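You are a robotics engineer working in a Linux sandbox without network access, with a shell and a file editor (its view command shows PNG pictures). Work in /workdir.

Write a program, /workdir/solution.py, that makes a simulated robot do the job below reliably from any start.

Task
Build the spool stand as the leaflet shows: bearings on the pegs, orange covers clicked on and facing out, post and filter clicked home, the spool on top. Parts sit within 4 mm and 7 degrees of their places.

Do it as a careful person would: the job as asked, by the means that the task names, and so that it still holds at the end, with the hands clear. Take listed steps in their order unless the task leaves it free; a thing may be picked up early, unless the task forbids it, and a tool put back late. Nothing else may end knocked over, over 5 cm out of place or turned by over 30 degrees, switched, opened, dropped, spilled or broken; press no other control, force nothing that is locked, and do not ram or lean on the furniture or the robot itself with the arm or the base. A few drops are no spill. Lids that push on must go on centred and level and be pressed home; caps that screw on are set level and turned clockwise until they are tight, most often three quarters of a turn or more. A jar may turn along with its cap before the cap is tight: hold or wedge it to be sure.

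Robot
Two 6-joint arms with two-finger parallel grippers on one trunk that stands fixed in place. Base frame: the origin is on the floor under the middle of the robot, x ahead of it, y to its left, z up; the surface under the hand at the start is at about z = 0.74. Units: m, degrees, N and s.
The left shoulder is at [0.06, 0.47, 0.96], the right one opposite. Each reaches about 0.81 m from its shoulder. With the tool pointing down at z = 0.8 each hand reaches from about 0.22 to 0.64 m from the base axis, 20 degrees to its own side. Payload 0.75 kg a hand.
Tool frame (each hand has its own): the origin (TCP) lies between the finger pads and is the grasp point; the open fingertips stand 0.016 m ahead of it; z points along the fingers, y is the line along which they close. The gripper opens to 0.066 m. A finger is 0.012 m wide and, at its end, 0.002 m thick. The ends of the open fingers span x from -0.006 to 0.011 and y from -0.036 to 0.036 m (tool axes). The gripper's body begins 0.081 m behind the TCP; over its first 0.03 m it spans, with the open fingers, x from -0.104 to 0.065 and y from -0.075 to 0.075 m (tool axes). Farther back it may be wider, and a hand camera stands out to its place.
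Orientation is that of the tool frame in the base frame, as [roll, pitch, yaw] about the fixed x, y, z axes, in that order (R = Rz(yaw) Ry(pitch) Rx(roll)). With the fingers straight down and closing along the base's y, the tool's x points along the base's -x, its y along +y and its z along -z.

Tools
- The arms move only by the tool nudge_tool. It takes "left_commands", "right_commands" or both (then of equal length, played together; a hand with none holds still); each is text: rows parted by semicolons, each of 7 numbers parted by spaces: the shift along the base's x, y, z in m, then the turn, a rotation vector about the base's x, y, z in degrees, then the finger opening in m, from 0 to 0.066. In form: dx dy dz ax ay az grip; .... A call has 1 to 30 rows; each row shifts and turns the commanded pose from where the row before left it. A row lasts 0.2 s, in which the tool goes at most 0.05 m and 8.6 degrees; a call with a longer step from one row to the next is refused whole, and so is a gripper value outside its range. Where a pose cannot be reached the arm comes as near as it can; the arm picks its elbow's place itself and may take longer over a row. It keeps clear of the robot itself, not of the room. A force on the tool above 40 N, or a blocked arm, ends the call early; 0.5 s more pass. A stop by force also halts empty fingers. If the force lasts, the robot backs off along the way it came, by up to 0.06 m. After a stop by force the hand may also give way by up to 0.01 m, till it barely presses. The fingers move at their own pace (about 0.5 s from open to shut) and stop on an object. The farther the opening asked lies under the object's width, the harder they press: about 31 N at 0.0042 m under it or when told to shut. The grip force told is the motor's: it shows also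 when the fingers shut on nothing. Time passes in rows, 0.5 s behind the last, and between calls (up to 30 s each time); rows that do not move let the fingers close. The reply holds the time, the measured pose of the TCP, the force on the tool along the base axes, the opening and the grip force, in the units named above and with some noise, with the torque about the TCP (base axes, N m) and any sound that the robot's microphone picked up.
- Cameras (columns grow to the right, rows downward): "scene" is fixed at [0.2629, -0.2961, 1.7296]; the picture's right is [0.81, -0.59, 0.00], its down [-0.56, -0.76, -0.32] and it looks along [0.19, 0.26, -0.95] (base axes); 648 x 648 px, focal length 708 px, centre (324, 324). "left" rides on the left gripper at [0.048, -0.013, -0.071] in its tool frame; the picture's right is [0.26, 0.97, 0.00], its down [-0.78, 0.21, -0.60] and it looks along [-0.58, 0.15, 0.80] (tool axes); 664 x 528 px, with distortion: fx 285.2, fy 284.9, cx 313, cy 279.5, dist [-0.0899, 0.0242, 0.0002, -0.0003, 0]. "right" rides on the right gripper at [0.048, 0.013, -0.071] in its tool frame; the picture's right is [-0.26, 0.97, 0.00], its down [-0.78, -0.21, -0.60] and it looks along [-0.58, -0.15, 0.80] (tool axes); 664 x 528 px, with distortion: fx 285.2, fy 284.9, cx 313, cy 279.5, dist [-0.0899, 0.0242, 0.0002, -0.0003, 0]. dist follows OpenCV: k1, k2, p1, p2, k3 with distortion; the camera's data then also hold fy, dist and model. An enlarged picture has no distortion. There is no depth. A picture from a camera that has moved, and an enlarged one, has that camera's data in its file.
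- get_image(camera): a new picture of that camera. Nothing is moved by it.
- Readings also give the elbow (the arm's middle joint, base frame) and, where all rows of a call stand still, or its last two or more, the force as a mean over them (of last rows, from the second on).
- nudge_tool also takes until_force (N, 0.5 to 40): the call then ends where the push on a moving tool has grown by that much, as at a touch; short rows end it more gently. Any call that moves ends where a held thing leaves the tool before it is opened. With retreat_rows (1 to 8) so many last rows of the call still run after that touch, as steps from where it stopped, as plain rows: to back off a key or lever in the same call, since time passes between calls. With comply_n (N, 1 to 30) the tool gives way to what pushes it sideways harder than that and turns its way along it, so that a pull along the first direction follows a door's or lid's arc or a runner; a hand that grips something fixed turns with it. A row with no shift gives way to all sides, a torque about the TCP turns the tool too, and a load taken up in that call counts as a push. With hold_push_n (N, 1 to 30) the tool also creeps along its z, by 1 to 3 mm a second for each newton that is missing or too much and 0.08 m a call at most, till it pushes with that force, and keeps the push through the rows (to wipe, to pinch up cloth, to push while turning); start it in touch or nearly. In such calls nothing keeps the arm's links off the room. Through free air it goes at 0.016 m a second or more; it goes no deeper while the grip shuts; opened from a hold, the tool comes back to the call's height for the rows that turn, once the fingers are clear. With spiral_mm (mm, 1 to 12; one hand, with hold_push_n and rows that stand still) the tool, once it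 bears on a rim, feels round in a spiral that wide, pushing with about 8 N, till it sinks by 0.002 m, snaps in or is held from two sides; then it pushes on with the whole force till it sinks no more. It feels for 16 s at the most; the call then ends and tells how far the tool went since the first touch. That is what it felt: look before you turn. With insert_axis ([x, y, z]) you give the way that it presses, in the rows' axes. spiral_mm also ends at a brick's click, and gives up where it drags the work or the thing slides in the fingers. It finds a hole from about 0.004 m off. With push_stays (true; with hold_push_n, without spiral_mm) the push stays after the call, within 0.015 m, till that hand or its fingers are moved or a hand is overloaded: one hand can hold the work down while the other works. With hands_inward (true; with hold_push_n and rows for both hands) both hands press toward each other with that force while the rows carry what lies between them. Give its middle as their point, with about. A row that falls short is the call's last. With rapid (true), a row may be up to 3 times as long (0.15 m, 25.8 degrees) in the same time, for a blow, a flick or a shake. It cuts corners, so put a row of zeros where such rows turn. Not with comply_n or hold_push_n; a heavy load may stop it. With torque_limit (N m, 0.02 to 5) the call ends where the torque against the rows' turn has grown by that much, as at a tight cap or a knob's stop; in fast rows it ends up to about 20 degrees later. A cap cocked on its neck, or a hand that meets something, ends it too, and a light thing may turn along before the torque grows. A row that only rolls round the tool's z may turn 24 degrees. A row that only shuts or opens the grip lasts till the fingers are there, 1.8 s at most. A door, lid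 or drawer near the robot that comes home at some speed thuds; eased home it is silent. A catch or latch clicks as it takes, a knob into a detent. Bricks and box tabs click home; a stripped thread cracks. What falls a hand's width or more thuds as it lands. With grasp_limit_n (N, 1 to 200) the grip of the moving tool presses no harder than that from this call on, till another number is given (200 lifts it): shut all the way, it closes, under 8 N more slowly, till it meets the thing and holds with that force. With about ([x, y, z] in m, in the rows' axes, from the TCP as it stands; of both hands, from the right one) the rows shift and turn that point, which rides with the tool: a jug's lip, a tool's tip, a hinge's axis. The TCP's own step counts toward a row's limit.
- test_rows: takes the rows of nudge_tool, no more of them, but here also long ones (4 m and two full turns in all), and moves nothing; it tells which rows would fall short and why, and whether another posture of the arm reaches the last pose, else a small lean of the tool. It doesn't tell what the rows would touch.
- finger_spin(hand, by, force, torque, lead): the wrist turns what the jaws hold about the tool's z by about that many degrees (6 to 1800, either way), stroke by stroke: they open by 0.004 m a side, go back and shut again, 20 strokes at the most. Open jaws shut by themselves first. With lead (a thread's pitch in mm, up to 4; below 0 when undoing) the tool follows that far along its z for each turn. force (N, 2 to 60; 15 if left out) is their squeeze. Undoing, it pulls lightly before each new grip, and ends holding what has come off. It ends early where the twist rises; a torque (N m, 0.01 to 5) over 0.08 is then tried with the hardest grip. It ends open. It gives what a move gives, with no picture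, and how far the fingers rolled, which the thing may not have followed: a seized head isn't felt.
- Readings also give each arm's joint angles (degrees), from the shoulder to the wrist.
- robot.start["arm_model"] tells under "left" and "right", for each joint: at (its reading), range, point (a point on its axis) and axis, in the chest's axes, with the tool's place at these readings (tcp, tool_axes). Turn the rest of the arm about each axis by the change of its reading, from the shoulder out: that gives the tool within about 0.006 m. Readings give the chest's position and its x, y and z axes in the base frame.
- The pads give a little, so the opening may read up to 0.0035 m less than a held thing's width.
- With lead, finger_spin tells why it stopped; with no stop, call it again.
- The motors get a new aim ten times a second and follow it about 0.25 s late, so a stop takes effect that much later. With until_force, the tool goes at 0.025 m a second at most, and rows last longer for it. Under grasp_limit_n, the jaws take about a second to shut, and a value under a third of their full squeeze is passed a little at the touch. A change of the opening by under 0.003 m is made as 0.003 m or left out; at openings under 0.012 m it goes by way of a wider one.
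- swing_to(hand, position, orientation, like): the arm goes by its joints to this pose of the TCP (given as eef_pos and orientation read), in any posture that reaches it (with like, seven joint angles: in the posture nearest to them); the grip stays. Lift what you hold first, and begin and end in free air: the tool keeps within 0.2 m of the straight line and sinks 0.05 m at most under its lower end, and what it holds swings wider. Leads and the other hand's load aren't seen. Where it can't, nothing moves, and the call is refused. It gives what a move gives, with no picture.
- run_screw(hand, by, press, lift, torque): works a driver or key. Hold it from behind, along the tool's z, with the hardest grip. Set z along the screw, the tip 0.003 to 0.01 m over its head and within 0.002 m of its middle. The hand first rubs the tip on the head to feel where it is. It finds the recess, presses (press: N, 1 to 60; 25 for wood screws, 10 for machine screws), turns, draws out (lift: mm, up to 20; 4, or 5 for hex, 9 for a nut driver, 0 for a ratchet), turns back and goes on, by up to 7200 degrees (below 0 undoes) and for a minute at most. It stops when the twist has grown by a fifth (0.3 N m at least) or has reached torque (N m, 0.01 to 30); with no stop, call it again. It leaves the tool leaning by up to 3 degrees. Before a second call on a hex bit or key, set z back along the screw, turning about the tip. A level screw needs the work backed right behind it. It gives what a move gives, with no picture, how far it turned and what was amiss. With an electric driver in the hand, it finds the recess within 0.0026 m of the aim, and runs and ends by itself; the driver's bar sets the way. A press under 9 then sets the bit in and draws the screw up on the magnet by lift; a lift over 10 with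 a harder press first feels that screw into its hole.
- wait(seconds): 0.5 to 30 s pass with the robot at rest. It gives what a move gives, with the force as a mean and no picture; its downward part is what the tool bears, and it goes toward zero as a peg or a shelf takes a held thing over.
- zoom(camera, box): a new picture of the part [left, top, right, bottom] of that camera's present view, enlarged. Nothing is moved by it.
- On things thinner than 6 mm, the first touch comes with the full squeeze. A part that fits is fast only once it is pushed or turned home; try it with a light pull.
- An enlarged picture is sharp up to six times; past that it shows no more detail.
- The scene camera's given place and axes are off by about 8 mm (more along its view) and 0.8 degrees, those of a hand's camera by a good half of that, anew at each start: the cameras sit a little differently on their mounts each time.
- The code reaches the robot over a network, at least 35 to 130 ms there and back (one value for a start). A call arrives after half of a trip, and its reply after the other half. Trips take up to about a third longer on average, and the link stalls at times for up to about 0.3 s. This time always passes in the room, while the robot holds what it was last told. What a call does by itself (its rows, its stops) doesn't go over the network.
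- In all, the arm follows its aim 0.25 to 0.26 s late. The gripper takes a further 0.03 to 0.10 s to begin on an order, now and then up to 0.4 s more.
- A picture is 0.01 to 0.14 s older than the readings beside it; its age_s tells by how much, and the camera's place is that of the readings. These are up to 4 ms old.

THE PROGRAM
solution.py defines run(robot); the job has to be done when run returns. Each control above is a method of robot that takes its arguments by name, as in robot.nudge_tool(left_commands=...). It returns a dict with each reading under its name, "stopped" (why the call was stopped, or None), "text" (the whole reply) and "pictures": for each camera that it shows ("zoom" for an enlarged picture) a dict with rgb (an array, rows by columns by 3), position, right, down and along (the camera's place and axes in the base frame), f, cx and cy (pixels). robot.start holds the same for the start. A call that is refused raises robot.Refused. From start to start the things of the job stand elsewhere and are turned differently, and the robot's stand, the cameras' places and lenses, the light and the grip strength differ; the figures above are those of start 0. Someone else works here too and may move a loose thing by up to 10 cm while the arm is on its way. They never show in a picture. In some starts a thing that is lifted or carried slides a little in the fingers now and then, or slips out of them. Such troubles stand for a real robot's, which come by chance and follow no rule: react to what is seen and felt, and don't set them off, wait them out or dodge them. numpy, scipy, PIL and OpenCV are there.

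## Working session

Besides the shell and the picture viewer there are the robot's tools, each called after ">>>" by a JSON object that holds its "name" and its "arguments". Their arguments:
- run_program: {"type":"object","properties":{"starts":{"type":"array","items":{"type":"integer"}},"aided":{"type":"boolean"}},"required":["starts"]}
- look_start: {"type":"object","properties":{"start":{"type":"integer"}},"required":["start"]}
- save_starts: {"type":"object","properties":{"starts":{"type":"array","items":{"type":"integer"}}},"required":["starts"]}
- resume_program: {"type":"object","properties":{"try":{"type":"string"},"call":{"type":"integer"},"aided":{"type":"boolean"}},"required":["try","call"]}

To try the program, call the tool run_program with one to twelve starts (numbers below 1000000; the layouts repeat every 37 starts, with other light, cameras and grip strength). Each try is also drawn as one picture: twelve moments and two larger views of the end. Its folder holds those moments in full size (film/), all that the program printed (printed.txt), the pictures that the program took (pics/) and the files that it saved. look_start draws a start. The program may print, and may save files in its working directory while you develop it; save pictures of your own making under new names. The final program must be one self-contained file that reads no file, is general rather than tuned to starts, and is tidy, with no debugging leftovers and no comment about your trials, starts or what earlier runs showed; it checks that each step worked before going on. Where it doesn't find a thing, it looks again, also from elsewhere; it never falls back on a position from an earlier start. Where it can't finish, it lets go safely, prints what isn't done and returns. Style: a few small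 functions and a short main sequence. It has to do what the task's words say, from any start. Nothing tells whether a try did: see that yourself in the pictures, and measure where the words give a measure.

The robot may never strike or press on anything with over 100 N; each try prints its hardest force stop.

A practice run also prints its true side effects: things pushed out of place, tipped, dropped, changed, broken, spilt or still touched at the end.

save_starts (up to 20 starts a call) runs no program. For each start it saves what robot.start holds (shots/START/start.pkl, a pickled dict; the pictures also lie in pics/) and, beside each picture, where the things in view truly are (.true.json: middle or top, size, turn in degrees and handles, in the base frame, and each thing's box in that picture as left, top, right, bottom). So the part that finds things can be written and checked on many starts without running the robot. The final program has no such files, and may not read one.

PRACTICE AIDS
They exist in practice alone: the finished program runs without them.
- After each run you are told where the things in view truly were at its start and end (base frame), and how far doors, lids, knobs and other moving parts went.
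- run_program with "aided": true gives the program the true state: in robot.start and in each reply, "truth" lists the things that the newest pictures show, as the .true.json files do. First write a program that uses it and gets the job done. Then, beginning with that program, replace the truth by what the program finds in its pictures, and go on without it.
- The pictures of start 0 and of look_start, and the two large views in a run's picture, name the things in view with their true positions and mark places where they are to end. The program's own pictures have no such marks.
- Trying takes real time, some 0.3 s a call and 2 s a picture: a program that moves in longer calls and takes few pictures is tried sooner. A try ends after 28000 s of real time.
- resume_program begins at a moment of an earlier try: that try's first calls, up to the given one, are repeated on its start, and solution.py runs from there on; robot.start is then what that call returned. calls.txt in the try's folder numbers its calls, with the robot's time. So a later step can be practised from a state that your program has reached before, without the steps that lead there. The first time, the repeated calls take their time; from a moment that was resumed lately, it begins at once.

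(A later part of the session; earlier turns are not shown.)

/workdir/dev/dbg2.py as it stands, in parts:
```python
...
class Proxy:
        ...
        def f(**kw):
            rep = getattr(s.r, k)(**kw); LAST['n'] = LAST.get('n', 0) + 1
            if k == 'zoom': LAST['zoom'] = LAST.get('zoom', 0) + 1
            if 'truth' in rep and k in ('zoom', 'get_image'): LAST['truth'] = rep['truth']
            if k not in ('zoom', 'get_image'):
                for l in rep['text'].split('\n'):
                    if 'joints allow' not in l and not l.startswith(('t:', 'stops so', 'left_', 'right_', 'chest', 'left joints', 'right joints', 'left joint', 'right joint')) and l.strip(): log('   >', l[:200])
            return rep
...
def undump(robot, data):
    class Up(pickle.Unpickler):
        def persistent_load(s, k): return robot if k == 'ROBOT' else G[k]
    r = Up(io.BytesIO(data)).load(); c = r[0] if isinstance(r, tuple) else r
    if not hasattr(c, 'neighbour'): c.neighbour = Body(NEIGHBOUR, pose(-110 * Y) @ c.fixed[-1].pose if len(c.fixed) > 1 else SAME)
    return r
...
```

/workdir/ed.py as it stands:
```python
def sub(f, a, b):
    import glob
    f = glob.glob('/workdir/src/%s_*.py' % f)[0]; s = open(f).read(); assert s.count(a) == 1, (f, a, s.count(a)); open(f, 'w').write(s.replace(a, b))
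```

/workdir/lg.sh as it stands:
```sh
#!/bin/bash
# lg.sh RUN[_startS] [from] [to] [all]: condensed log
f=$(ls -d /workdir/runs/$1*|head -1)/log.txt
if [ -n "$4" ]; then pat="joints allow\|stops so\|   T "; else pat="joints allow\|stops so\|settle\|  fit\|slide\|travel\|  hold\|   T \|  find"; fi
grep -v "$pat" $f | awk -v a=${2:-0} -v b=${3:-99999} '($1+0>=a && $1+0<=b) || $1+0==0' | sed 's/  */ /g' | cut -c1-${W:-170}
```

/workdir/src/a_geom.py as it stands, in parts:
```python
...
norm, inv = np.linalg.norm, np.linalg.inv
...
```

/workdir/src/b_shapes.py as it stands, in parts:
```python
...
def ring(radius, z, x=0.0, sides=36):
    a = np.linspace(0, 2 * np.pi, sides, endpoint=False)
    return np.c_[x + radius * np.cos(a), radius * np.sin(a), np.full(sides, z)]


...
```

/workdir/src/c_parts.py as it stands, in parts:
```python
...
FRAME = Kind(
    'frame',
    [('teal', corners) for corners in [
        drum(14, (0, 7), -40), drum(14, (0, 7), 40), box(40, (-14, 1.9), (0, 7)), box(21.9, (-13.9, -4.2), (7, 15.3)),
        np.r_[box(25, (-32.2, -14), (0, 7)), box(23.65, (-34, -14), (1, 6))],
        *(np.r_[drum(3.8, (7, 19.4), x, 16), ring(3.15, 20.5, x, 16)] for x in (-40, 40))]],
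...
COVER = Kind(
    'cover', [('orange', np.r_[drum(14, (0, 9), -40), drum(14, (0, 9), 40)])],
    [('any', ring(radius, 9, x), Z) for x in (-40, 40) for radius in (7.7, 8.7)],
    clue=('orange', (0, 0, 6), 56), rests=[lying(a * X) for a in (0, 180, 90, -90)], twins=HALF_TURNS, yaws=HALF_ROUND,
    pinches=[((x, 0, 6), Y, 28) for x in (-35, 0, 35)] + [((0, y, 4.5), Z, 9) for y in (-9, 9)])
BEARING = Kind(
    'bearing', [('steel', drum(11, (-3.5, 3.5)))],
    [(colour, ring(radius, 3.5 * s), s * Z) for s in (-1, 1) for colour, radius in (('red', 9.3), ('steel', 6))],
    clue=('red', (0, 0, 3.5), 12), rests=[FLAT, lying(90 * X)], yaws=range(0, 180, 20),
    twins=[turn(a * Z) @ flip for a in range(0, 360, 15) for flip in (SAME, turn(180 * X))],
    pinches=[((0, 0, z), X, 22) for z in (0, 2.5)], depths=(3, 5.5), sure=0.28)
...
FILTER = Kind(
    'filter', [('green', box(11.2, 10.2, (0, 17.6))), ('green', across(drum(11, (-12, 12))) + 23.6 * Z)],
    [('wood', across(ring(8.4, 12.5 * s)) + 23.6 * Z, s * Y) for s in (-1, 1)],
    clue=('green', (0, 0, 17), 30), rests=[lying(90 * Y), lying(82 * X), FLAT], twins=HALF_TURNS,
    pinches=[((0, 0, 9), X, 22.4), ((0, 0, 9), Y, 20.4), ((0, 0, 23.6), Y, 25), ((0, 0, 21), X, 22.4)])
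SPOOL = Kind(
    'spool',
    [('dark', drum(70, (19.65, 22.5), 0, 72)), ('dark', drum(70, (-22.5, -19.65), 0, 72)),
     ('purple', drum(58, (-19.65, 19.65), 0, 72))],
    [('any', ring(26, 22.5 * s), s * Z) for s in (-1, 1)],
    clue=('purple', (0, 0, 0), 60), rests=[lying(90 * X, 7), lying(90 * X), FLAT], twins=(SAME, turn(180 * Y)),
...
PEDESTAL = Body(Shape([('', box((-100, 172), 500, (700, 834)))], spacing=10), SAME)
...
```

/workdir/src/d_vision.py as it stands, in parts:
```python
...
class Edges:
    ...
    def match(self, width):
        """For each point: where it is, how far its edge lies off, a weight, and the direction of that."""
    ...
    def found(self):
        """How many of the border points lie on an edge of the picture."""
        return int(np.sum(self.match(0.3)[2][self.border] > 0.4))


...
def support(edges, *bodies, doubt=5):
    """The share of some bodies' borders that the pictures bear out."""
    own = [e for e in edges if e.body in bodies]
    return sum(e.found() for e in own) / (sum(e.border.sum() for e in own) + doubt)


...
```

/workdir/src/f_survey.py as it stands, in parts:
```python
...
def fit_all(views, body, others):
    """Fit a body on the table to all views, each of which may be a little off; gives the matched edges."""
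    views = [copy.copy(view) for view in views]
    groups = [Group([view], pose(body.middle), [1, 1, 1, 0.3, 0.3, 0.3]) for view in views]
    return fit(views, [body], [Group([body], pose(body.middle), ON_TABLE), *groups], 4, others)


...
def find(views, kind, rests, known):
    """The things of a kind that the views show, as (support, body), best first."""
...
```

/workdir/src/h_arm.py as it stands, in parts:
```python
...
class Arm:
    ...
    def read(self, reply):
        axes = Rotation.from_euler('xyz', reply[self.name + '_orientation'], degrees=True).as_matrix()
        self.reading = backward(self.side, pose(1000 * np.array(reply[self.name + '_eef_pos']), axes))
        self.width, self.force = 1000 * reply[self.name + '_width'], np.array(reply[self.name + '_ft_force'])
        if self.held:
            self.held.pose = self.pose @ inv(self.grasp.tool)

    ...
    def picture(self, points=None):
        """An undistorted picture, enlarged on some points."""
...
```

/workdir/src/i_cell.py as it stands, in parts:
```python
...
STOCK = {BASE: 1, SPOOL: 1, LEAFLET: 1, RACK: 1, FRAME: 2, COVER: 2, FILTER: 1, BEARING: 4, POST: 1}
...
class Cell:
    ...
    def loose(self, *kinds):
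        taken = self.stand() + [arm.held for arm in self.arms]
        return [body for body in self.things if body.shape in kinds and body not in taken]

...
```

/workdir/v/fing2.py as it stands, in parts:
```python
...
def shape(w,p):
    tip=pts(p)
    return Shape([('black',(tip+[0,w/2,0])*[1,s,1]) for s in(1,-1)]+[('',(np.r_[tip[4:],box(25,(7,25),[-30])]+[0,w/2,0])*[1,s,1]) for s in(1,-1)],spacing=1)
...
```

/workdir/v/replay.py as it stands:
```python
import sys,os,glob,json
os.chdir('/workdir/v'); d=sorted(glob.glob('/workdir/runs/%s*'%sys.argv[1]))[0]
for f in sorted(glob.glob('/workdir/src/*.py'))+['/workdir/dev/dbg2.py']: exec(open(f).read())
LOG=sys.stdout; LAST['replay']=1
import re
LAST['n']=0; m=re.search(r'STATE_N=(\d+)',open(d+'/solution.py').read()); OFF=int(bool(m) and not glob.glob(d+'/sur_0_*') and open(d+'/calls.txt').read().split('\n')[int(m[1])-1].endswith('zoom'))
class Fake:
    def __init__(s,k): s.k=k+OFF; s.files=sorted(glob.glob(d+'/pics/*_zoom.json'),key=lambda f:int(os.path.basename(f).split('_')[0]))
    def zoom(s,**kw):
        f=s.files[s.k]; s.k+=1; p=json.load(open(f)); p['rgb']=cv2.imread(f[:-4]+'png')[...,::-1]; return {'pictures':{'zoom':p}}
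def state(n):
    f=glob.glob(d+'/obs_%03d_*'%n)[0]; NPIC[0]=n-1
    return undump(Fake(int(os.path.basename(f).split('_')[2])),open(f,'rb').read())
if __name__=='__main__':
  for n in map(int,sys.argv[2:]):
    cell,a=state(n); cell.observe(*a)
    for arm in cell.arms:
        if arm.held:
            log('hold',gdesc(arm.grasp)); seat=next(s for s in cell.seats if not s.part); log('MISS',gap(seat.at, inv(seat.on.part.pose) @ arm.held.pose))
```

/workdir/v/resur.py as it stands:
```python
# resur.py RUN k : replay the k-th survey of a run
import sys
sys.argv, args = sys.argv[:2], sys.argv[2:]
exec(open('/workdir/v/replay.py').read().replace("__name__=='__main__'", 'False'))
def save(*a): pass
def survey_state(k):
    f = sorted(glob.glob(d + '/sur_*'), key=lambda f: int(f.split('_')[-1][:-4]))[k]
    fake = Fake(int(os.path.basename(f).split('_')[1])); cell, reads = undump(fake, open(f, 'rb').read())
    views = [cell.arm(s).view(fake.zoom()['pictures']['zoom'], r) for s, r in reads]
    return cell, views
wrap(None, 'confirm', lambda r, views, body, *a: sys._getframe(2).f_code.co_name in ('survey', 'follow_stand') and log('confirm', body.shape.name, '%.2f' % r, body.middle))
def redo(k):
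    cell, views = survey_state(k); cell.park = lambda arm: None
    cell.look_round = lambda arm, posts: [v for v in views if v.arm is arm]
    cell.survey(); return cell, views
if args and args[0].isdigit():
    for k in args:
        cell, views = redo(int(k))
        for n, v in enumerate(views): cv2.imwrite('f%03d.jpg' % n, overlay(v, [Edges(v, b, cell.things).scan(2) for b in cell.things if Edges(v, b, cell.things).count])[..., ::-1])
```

```bash
cd /workdir && export OMP_NUM_THREADS=1 OPENBLAS_NUM_THREADS=1 && python3 - <<'EOF'
from ed import sub
sub('g', "(1, -1), range(0, 51, 10), range(0, 360, 45)):", "(1, -1), (0, 15, 25, 35, 45, 55), range(0, 360, 45)):")
sub('g', "for way in ring(70, 0, sides=12) if way[0]", "for way in np.r_[ring(70, 0, sides=12), ring(35, 0, sides=12)] if way[0]")
EOF
cat > v/t55.py <<'EOF'
import sys
run_=sys.argv[1]; sys.argv=['x',run_]
exec(open('/workdir/v/resur.py').read())
def weak(edges,doubt):
    n=0
    for e in edges:
        normals,hit=e.normal[e.border],e.match(.3)[2][e.border]>.4
        if len(hit)<4: continue
        w=(normals@ring(1,0,sides=24)[:12,:2].T)**2
        n+=len(hit)*(hit@w/(w.sum(0)+1e-9)).min()
    return n/(sum(e.border.sum() for e in edges)+doubt)
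LOG=open('/dev/null','w')
cell,views=survey_state(1)
done=undump(None,open(sorted(glob.glob(d+'/state_survey*'),key=lambda f:int(f.split('_')[-1][:-4]))[1],'rb').read())
for kind in (COVER,FRAME,BEARING,FILTER,SPOOL):
    mine=done.loose(kind); known=[b for b in done.things if b not in mine]+[PEDESTAL]
    out=[]
    for share,body in find(views,kind,kind.rests,known)[:len(mine)+3]:
        edges=fit_all(views,body,known); doubt=.5*max([e.whole for e in edges],default=1)
        out.append('%s%.2f/%.2f'%('*' if any(norm(body.middle-b.middle)<15 for b in mine) else '',support(edges,body,doubt=doubt),weak(edges,doubt)))
    print(kind.name[:3],*out,end=' | ')
print()
EOF
(for r in 051_start129 051_start131 051_start133 049_start123; do python3 v/t55.py $r; done > v/o1.txt &  for r in 051_start135 051_start136 051_start137 049_start124; do python3 v/t55.py $r; done > v/o2.txt; wait); cat v/o1.txt v/o2.txt
```

```text
cov *0.88/0.88 *0.88/0.88 0.83/0.27 0.66/0.24 0.63/0.20 | fra *0.81/0.79 0.33/0.28 0.25/0.18 | bea *0.46/0.38 *0.43/0.36 *0.41/0.35 *0.40/0.34 | fil *0.67/0.64 | spo | 
cov *0.91/0.91 *0.85/0.85 0.22/0.15 0.14/0.02 0.11/0.03 | fra *0.80/0.77 0.22/0.18 | bea *0.38/0.33 *0.37/0.32 *0.35/0.30 *0.33/0.29 | fil *0.72/0.69 | spo 0.06/0.02 | 
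cov *0.86/0.86 *0.85/0.85 0.16/0.02 0.12/0.06 0.09/0.05 | fra | bea *0.55/0.48 *0.39/0.32 *0.38/0.32 *0.36/0.32 0.19/0.15 | fil *0.70/0.67 | spo | 
cov *0.81/0.81 0.34/0.23 0.31/0.25 0.19/0.12 | fra | bea 0.26/0.20 | fil *0.65/0.62 0.22/0.18 | spo | 
cov *0.91/0.91 *0.87/0.87 0.42/0.32 0.19/0.12 0.17/0.04 | fra *0.78/0.76 *0.74/0.64 0.31/0.21 0.13/0.11 | bea *0.35/0.29 *0.35/0.29 *0.34/0.27 *0.34/0.31 0.18/0.14 | fil *0.68/0.63 | spo 0.16/0.10 | 
cov *0.87/0.87 0.28/0.05 0.27/0.08 0.22/0.11 | fra | bea *0.40/0.33 *0.35/0.26 | fil *0.71/0.67 | spo | 
cov *0.86/0.84 *0.86/0.86 0.10/0.05 0.06/0.04 | fra | bea *0.43/0.38 *0.41/0.35 *0.38/0.33 *0.38/0.34 0.26/0.22 | fil *0.69/0.64 | spo 0.06/0.04 | 
cov *0.81/0.80 *0.67/0.65 *0.29/0.24 | fra *0.83/0.82 0.35/0.31 | bea *0.40/0.30 *0.39/0.33 *0.35/0.25 *0.31/0.24 | fil *0.67/0.62 | spo 0.08/0.03 | 
```

```bash
cd /workdir && export OMP_NUM_THREADS=1 OPENBLAS_NUM_THREADS=1 && python3 - <<'EOF'
from ed import sub
sub('d', """    def found(self):
        \"\"\"How many of the border points lie on an edge of the picture.\"\"\"
        return int(np.sum(self.match(0.3)[2][self.border] > 0.4))
""", """    def found(self, strict):
        \"\"\"How many of the border points lie on an edge of the picture; if strict, going by the sides on which fewest do.\"\"\"
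        hits = self.match(0.3)[2][self.border] > 0.4
        sides = (self.normal[self.border] @ ring(1, 0, sides=24)[:12, :2].T) ** 2
        return len(hits) * (hits @ sides / (sides.sum(0) + 1e-9)).min() if strict else hits.sum()
""")
sub('d', "def support(edges, *bodies, doubt=5):", "def support(edges, *bodies, doubt=5, strict=False):")
sub('d', "sum(e.found() for e in own)", "sum(e.found(strict) for e in own)")
sub('f', "for e in edges], default=1))", "for e in edges], default=1), strict=True)")
sub('f', "support(best[:1], best[0].body)", "support(best[:1], best[0].body, strict=True)")
sub('c', "sure=0.28", "sure=0.22")
EOF
cat > v/t56.py <<'EOF'
import sys
run_=sys.argv[1]; sys.argv=['x',run_]
exec(open('/workdir/v/resur.py').read())
LOG=open('/dev/null','w')
S=sorted(glob.glob(d+'/state_survey*'),key=lambda f:int(f.split('_')[-1][:-4]))
k=len(S)-1
if k:
  cell,views=survey_state(k); out=[]
  for b in [cell.base.part]+cell.loose(*STOCK):
    edges=fit_all(views,b,cell.things); doubt=.5*max([e.whole for e in edges],default=1)
    out.append('%s %d/%d'%(b.shape.name[:3],100*support(edges,b,doubt=doubt),100*support(edges,b,doubt=doubt,strict=True)))
  print(run_[-3:],len(views),*out)
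EOF
(for r in runs/049_*; do python3 v/t56.py ${r##*/}; done > v/o1.txt &  for r in runs/051_*; do python3 v/t56.py ${r##*/}; done > v/o2.txt; wait); cat v/o1.txt v/o2.txt;  W=215 ./lg.sh 051_start131 1023 1075 all | grep "find"
```

```text
123 10 bas 57/44 spo 53/50 lea 56/50 rac 87/87
124 10 bas 67/59 spo 63/60 lea 53/40 rac 85/82 cov 80/80 cov 72/72 fil 68/63 bea 38/29 bea 18/12 bea 38/29 pos 71/69
126 10 bas 68/62 lea 52/40 rac 86/85 spo 5/2
128 10 bas 67/63 spo 60/56 lea 48/39 rac 85/85 fil 51/47 pos 66/65 cov 52/29
129 10 bas 73/70 spo 64/62 lea 61/50 rac 81/80 fra 74/72 cov 80/80 cov 77/77 fil 66/63 bea 43/35 bea 38/31 bea 39/35 bea 40/34 pos 67/65 fra 75/73
129 10 bas 71/68 spo 63/61 lea 56/46 rac 87/86 fil 65/62 pos 63/59 cov 63/51
131 18 bas 74/68 lea 50/34 rac 89/87
132 18 bas 75/70 spo 72/68 lea 55/41 rac 89/89 fil 71/68 pos 71/69
133 10 bas 73/68 spo 65/64 lea 57/41 rac 86/86 fil 64/60 pos 64/61 bea 48/43 cov 70/69
135 10 bas 69/65 spo 70/68 lea 61/52 rac 78/71 cov 82/82 cov 73/72 fil 65/61 bea 36/32 bea 37/31 bea 38/33 bea 31/25 pos 64/61 fra 75/72
136 18 bas 57/44 lea 48/30 rac 90/86
137 18 bas 70/64 spo 76/75 lea 54/42 rac 84/83 cov 79/79 cov 82/81 fil 70/65 bea 42/37 bea 43/38 bea 38/33 pos 73/70
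1072 263 find spool 1 0.19[ 416. -307. 817.] 0.13[ 401. -290. 832.]
1072 270 find spool 3 0.34[ 437. -357. 763.] 0.20[ 421. -311. 810.] 0.17[ 453. -354. 763.] 0.13[ 416. -369. 810.] 0.13[ 401. -290. 832.]
```

```bash
cd /workdir && ls && wc -l src/*.py && cat src/a_geom.py src/b_shapes.py src/c_parts.py
```

```text
dev
ed.py
lg.sh
log.txt
mk.sh
old
ov.sh
pics
runs
sh.py
shots
solution.py
src
start0
tools.py
v
   60 src/a_geom.py
  104 src/b_shapes.py
  116 src/c_parts.py
  267 src/d_vision.py
   49 src/e_kin.py
   95 src/f_survey.py
  289 src/g_plan.py
  165 src/h_arm.py
  155 src/i_cell.py
  350 src/j_skills.py
   71 src/k_main.py
 1721 total
import contextlib
import copy
import functools
import itertools

import cv2
import numpy as np
from scipy.optimize import least_squares
from scipy.spatial import ConvexHull
from scipy.spatial.transform import Rotation

# ---------------------------------------------------------------- geometry
# Lengths are in mm and angles in degrees; a pose is a 4 x 4 matrix.

X, Y, Z = np.eye(3)
SAME = np.eye(4)
TABLE = 740.0
norm, inv = np.linalg.norm, np.linalg.inv


def unit(v):
    return np.asarray(v, float) / (norm(v, axis=-1, keepdims=True) + 1e-12)


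def pose(at=(0, 0, 0), axes=np.eye(3)):
    T = np.eye(4)
    T[:3, :3], T[:3, 3] = axes, at
    return T


def turn(vector, about=(0, 0, 0)):
    R = cv2.Rodrigues(np.radians(np.asarray(vector, float)))[0]
    return pose(about - R @ np.asarray(about, float), R)


def facing(z, y, at=(0, 0, 0)):
    """The pose with this z axis and a y axis as near to the given one as can be."""
    z = unit(z)
    x = unit(np.cross(y, z))
    return pose(at, np.c_[x, np.cross(z, x), z])


def apply(T, points):
    return np.asarray(points, float) @ T[:3, :3].T + T[:3, 3]


def gap(A, B):
    """The shift and the rotation vector that take pose A to pose B."""
    R = Rotation.from_matrix(B[:3, :3] @ A[:3, :3].T)
    return np.r_[B[:3, 3] - A[:3, 3], R.as_rotvec(degrees=True)]


def moved(T, step):
    return pose(T[:3, 3] + step[:3], turn(step[3:])[:3, :3] @ T[:3, :3])


def angle(a, b):
    return np.degrees(np.arccos(np.clip(unit(a) @ unit(b), -1, 1)))


# ------------------------------------------------------------------ shapes

def box(x, y, z):
    """Corners of a box; a single number stands for the range from minus to plus it."""
    return np.array(list(itertools.product(*[(-r, r) if np.isscalar(r) else r for r in (x, y, z)])), float)


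def rectangle(x, y, z):
    return box(x, y, [z])[[0, 1, 3, 2]]


def ring(radius, z, x=0.0, sides=36):
    a = np.linspace(0, 2 * np.pi, sides, endpoint=False)
    return np.c_[x + radius * np.cos(a), radius * np.sin(a), np.full(sides, z)]


def drum(radius, z, x=0.0, sides=36):
    return np.vstack([ring(radius, h, x, sides) for h in z])


def along_edges(edges, spacing):
    """Rows of point, direction and whatever else is known of an edge, at even steps along each."""
    rows = []
    for a, b, *known in edges:
        n = max(1, round(norm(b - a) / spacing))
        rows.append(np.c_[a + np.outer((np.arange(n) + 0.5) / n, b - a), [np.hstack([unit(b - a), *known])] * n])
    return np.vstack(rows)


class Shape:
    """Convex solids (colour, corners) with flat marks on them (colour, outline, normal), and maybe a bore along z."""

    def __init__(self, solids, marks=(), spacing=1.5, bore=-np.inf):
        self.colours, self.bore = np.array([item[0] for item in [*solids, *marks]]), bore
        self.corners = np.vstack([corners for _, corners in solids])
        self.low, self.high = self.corners.min(0), self.corners.max(0)
        self.middle = (self.low + self.high) / 2
        self.radius = norm(self.corners - self.middle, axis=1).max()
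        self.planes, edges = [], []
        for k, (_, corners) in enumerate(solids):
            hull = ConvexHull(corners)
            normals = hull.equations[:, :3]
            self.planes.append(np.unique(hull.equations.round(4), axis=0))
            edges += [(*corners[np.delete(hull.simplices[i], side)], normals[i], normals[j], normals[i] + normals[j], k)
                      for (i, side), j in np.ndenumerate(hull.neighbors) if j > i and normals[i] @ normals[j] < 0.9999]
        self.skin = np.r_[self.corners, along_edges(edges, 2 * spacing)[:, :3]]
        for k, (_, outline, normal) in enumerate(marks, len(solids)):
            edges += [(a, b, normal, normal, unit(a - outline.mean(0)), k) for a, b in zip(outline, np.roll(outline, 1, 0))]
        rows = along_edges(edges, spacing)
        for k, planes in enumerate(self.planes):
            buried = (rows[:, :3] @ planes[:, :3].T + planes[:, 3]).max(1) < 0.05
            rows = rows[~buried | (rows[:, -1] == k) | (rows[:, -1] >= len(solids))]
        self.points, self.tangents, self.n1, self.n2, self.outward = np.split(rows[:, :-1], 5, axis=1)
        self.colour, self.printed = self.colours[rows[:, -1].astype(int)], rows[:, -1] >= len(solids)

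    def distance(self, points, limit):
        """How near the points come to the solids (own axes), at most the limit."""
        near = points[((points > self.low - limit) & (points < self.high + limit)).all(1)]
        if not len(near):
            return limit
        outside = np.min([(near @ planes[:, :3].T + planes[:, 3]).max(1) for planes in self.planes], 0)
        return min(limit, np.maximum(outside, self.bore - np.hypot(near[:, 0], near[:, 1])).min())

    def hides(self, eye, points):
        """Which points lie behind one of the solids as seen from the eye (own axes)."""
        hidden = np.zeros(len(points), bool)
        rays = points - eye
        ends = 1 - 0.6 / norm(rays, axis=1)
        for planes in self.planes:
            height = planes[:, :3] @ eye + planes[:, 3] + 0.05
            slope = rays @ planes[:, :3].T
            t = -height / np.where(abs(slope) < 1e-9, 1e-9, slope)
            enter = np.where(slope < 0, t, 0).max(1, initial=0)
            hidden |= (height.max() > 0) & (enter < np.minimum(np.where(slope >= 0, t, 1).min(1, initial=1), ends))
        return hidden


class Body:
    """A shape at a pose."""

    def __init__(self, shape, at=None):
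        self.shape, self.pose = shape, at

    @property
    def middle(self):
        return apply(self.pose, self.shape.middle)


def shift_all(bodies, change):
    for body in bodies:
        body.pose = change @ body.pose


def clearance(these, those, limit):
    """The least distance between two sets of bodies, at most the limit."""
    for a, b in itertools.product(these, those):
        if norm(a.middle - b.middle) < a.shape.radius + b.shape.radius + limit:
            T = inv(a.pose) @ b.pose
            limit = b.shape.distance(apply(inv(T), a.shape.skin), a.shape.distance(apply(T, b.shape.skin), limit))
            if limit < 0:
                break
    return limit


# ------------------------------------------------------------------- parts

def lying(rotation, height=0.0):
    return turn(rotation), height


FLAT = lying(0 * X)


class Kind(Shape):
    """A shape that can be looked for.

    clue: a colour, where that is on the part, and about how wide it shows.
    rests: each way in which it may lie, the usual one first, as a turn and a height over the table.
    twins: turns that leave it the same.
    pinches: a point, an axis and a width at which fingers can hold it. depths: how far their tips go past that point.
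    sure: the share of its outline that has to show from afar. yaws: the headings at which it is looked for.
    """

    def __init__(self, name, solids, marks=(), clue=None, rests=(FLAT,), twins=(SAME,), pinches=(), depths=(1, 3, 6),
                 sure=0.4, yaws=range(0, 360, 10), **shape):
        super().__init__(solids, marks, **shape)
        self.name, self.clue, self.sure, self.yaws = name, clue, sure, yaws
        self.twins, self.pinches, self.depths = twins, pinches, depths
        self.rests = [pose((TABLE + height - apply(T, self.corners)[:, 2].min()) * Z) @ T for T, height in rests]


def on_sheet(outline):
    return apply(pose([0, -96.5, 0]) @ turn(54.3 * X), outline)


def across(points):
    return points[:, [0, 2, 1]]


HALF_TURNS, HALF_ROUND = (SAME, turn(180 * Z)), range(0, 180, 10)
SHEET = turn(54.3 * X)[:3, 2]

BASE = Kind(
    'base',
    [('wood', box(70, (-119.8, 74.9), (3.5, 15))), ('black', box(26.5, 32, (15, 33.4))),
     ('black', box(14, (-107.3, -85.3), (15, 29.4)))],
    [('any', rectangle(5.1, 26.9, 33.4) + 13.25 * s * X, Z) for s in (-1, 1)]
    + [('any', rectangle(9.75, 6.7, 29.4) - 96.3 * Y, Z)],
    clue=('black', (0, 0, 28), 62), rests=[lying(0 * X, 3.5)], pinches=[((0, 0, 28), X, 53)], depths=[4], sure=0.5, spacing=2)
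FRAME = Kind(
    'frame',
    [('teal', corners) for corners in [
        drum(14, (0, 7), -40), drum(14, (0, 7), 40), box(40, (-14, 1.9), (0, 7)), box(21.9, (-13.9, -4.2), (7, 15.3)),
        np.r_[box(25, (-32.2, -14), (0, 7)), box(23.65, (-34, -14), (1, 6))],
        *(np.r_[drum(3.8, (7, 19.4), x, 16), ring(3.15, 20.5, x, 16)] for x in (-40, 40))]],
    clue=('teal', (0, -10, 7), 56), rests=[FLAT, lying(155 * X), lying(-90 * X), lying(-129 * X)],
    pinches=[((0, -24, 5.5), X, 50), ((0, -16, 5.5), Y, 36), ((0, -8, 7.6), Z, 15.3), ((0, -25, 3.5), Z, 7),
             *(((s * x, 0, 5.5), turn(s * slant * Z)[:3, 1], 28) for s in (-1, 1) for x, slant in ((39, 0), (40, 25)))])
COVER = Kind(
    'cover', [('orange', np.r_[drum(14, (0, 9), -40), drum(14, (0, 9), 40)])],
    [('any', ring(radius, 9, x), Z) for x in (-40, 40) for radius in (7.7, 8.7)],
    clue=('orange', (0, 0, 6), 56), rests=[lying(a * X) for a in (0, 180, 90, -90)], twins=HALF_TURNS, yaws=HALF_ROUND,
    pinches=[((x, 0, 6), Y, 28) for x in (-35, 0, 35)] + [((0, y, 4.5), Z, 9) for y in (-9, 9)])
BEARING = Kind(
    'bearing', [('steel', drum(11, (-3.5, 3.5)))],
    [(colour, ring(radius, 3.5 * s), s * Z) for s in (-1, 1) for colour, radius in (('red', 9.3), ('steel', 6))],
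    clue=('red', (0, 0, 3.5), 12), rests=[FLAT, lying(90 * X)], yaws=range(0, 180, 20),
    twins=[turn(a * Z) @ flip for a in range(0, 360, 15) for flip in (SAME, turn(180 * X))],
    pinches=[((0, 0, z), X, 22) for z in (0, 2.5)], depths=(3, 5.5), sure=0.22)
POST = Kind(
    'post',
    [('white', box(11, 8, (14, 58))), ('white', box(8, 5, (0, 14))),
     ('white', np.r_[box(6, 3.25, (58, 67)), box(5.2, 2.45, (58, 68.5))])],
    clue=('grey', (0, 0, 36), 36), rests=[lying(90 * X), lying(90 * Y)], twins=HALF_TURNS,
    pinches=[((0, 0, z), axis, width) for z in (50, 25) for axis, width in ((X, 22), (Y, 16))])
FILTER = Kind(
    'filter', [('green', box(11.2, 10.2, (0, 17.6))), ('green', across(drum(11, (-12, 12))) + 23.6 * Z)],
    [('wood', across(ring(8.4, 12.5 * s)) + 23.6 * Z, s * Y) for s in (-1, 1)],
    clue=('green', (0, 0, 17), 30), rests=[lying(90 * Y), lying(82 * X), FLAT], twins=HALF_TURNS,
    pinches=[((0, 0, 9), X, 22.4), ((0, 0, 9), Y, 20.4), ((0, 0, 23.6), Y, 25), ((0, 0, 21), X, 22.4)])
SPOOL = Kind(
    'spool',
    [('dark', drum(70, (19.65, 22.5), 0, 72)), ('dark', drum(70, (-22.5, -19.65), 0, 72)),
     ('purple', drum(58, (-19.65, 19.65), 0, 72))],
    [('any', ring(26, 22.5 * s), s * Z) for s in (-1, 1)],
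    clue=('purple', (0, 0, 0), 60), rests=[lying(90 * X, 7), lying(90 * X), FLAT], twins=(SAME, turn(180 * Y)),
    pinches=[((0, 52, 0), Z, 45), *((47.5 * way + 14 * Z, way, 45) for way in ring(1, 0, sides=12))], depths=[6], spacing=3, bore=26)
RACK = Kind('rack', [('black', box(98, 18, (0, 5)))] + [('', drum(6, (5, 12), x, 8)) for x in (-78, -26, 26, 78)],
            clue=('black', (0, 0, 5), 78), yaws=HALF_ROUND, twins=HALF_TURNS, spacing=3)
HOLDER_SOLIDS = [('dull', box(25, 25, (0, 5))), ('dull', box(14, 11, (5, 19)))]
HOLDER = Kind('holder', HOLDER_SOLIDS)
HELD_POST = Kind('post in its holder', [*HOLDER_SOLIDS, ('white', box(11, 8, (19, 63.5))), ('white', box(6, 3.25, (63.5, 74)))],
                 clue=('grey', (0, 0, 15), 56), yaws=HALF_ROUND)
CHOCK = Kind('chock', [('', box(55, 36, (0, 20)))], spacing=4)
LEAFLET = Kind(
    'leaflet', [('pale', np.r_[on_sheet(box(210, (0, 326), [0])), box(210, [96.5], [0])])],
    [('black', on_sheet(rectangle((104, 171), (27, 67), 0)), SHEET), ('wood', on_sheet(rectangle((79, 174), (10, 84), 0)), SHEET),
     ('black', on_sheet(ring(23, 0) + [-19, 66, 0]), SHEET), ('black', on_sheet(ring(16, 0) + [-147, 59, 0]), SHEET)],
    clue=('purple', on_sheet([-24, 68, 0]), 18), yaws=range(-130, -46, 4), spacing=8)

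SHELVES = {BASE: 15, RACK: 12}
# The arms keep out of their own pedestal, and of the next workplace, which begins a little beyond the leftmost part.
PEDESTAL = Body(Shape([('', box((-100, 172), 500, (700, 834)))], spacing=10), SAME)
NEIGHBOUR = Shape([('', box((200, 900), (110, 510), (700, 805)))], spacing=10)
WRIST = Shape([('', box((120, 330), 38, 38))], spacing=6)
PALM = Shape([('', corners) for corners in [
    box((-25, 35), 80, (-109, -75)), box((35, 70), 31, (-105, -65)), box((-117, -57), 32, (-140, -87)),
    box((-57, -20), 20, (-135, -76)), box(43, 40, (-240, -104))]], spacing=4)
PADS, EYE = pose([3.6, 0, 12]), np.array([48, 0, -71])


@functools.cache
def fingers(opening):
    sections = [box(x, np.add(y, opening / 2), [z]) for x, y, z in [
        ((-1.4, 8.6), (0, 2), 16), ((-14.1, 15.7), (3.5, 17.5), -20), ((-17, 17.3), (4.3, 21), -28),
        ((-27, 28), (6, 25.5), -48), (20, (6.5, 25.5), -72)]]
    pieces = [('black', sections[:2]), ('', sections[1:3]), ('', sections[2:])]
    return Shape([(colour, np.vstack(piece) * [1, s, 1]) for colour, piece in pieces for s in (-1, 1)])
```

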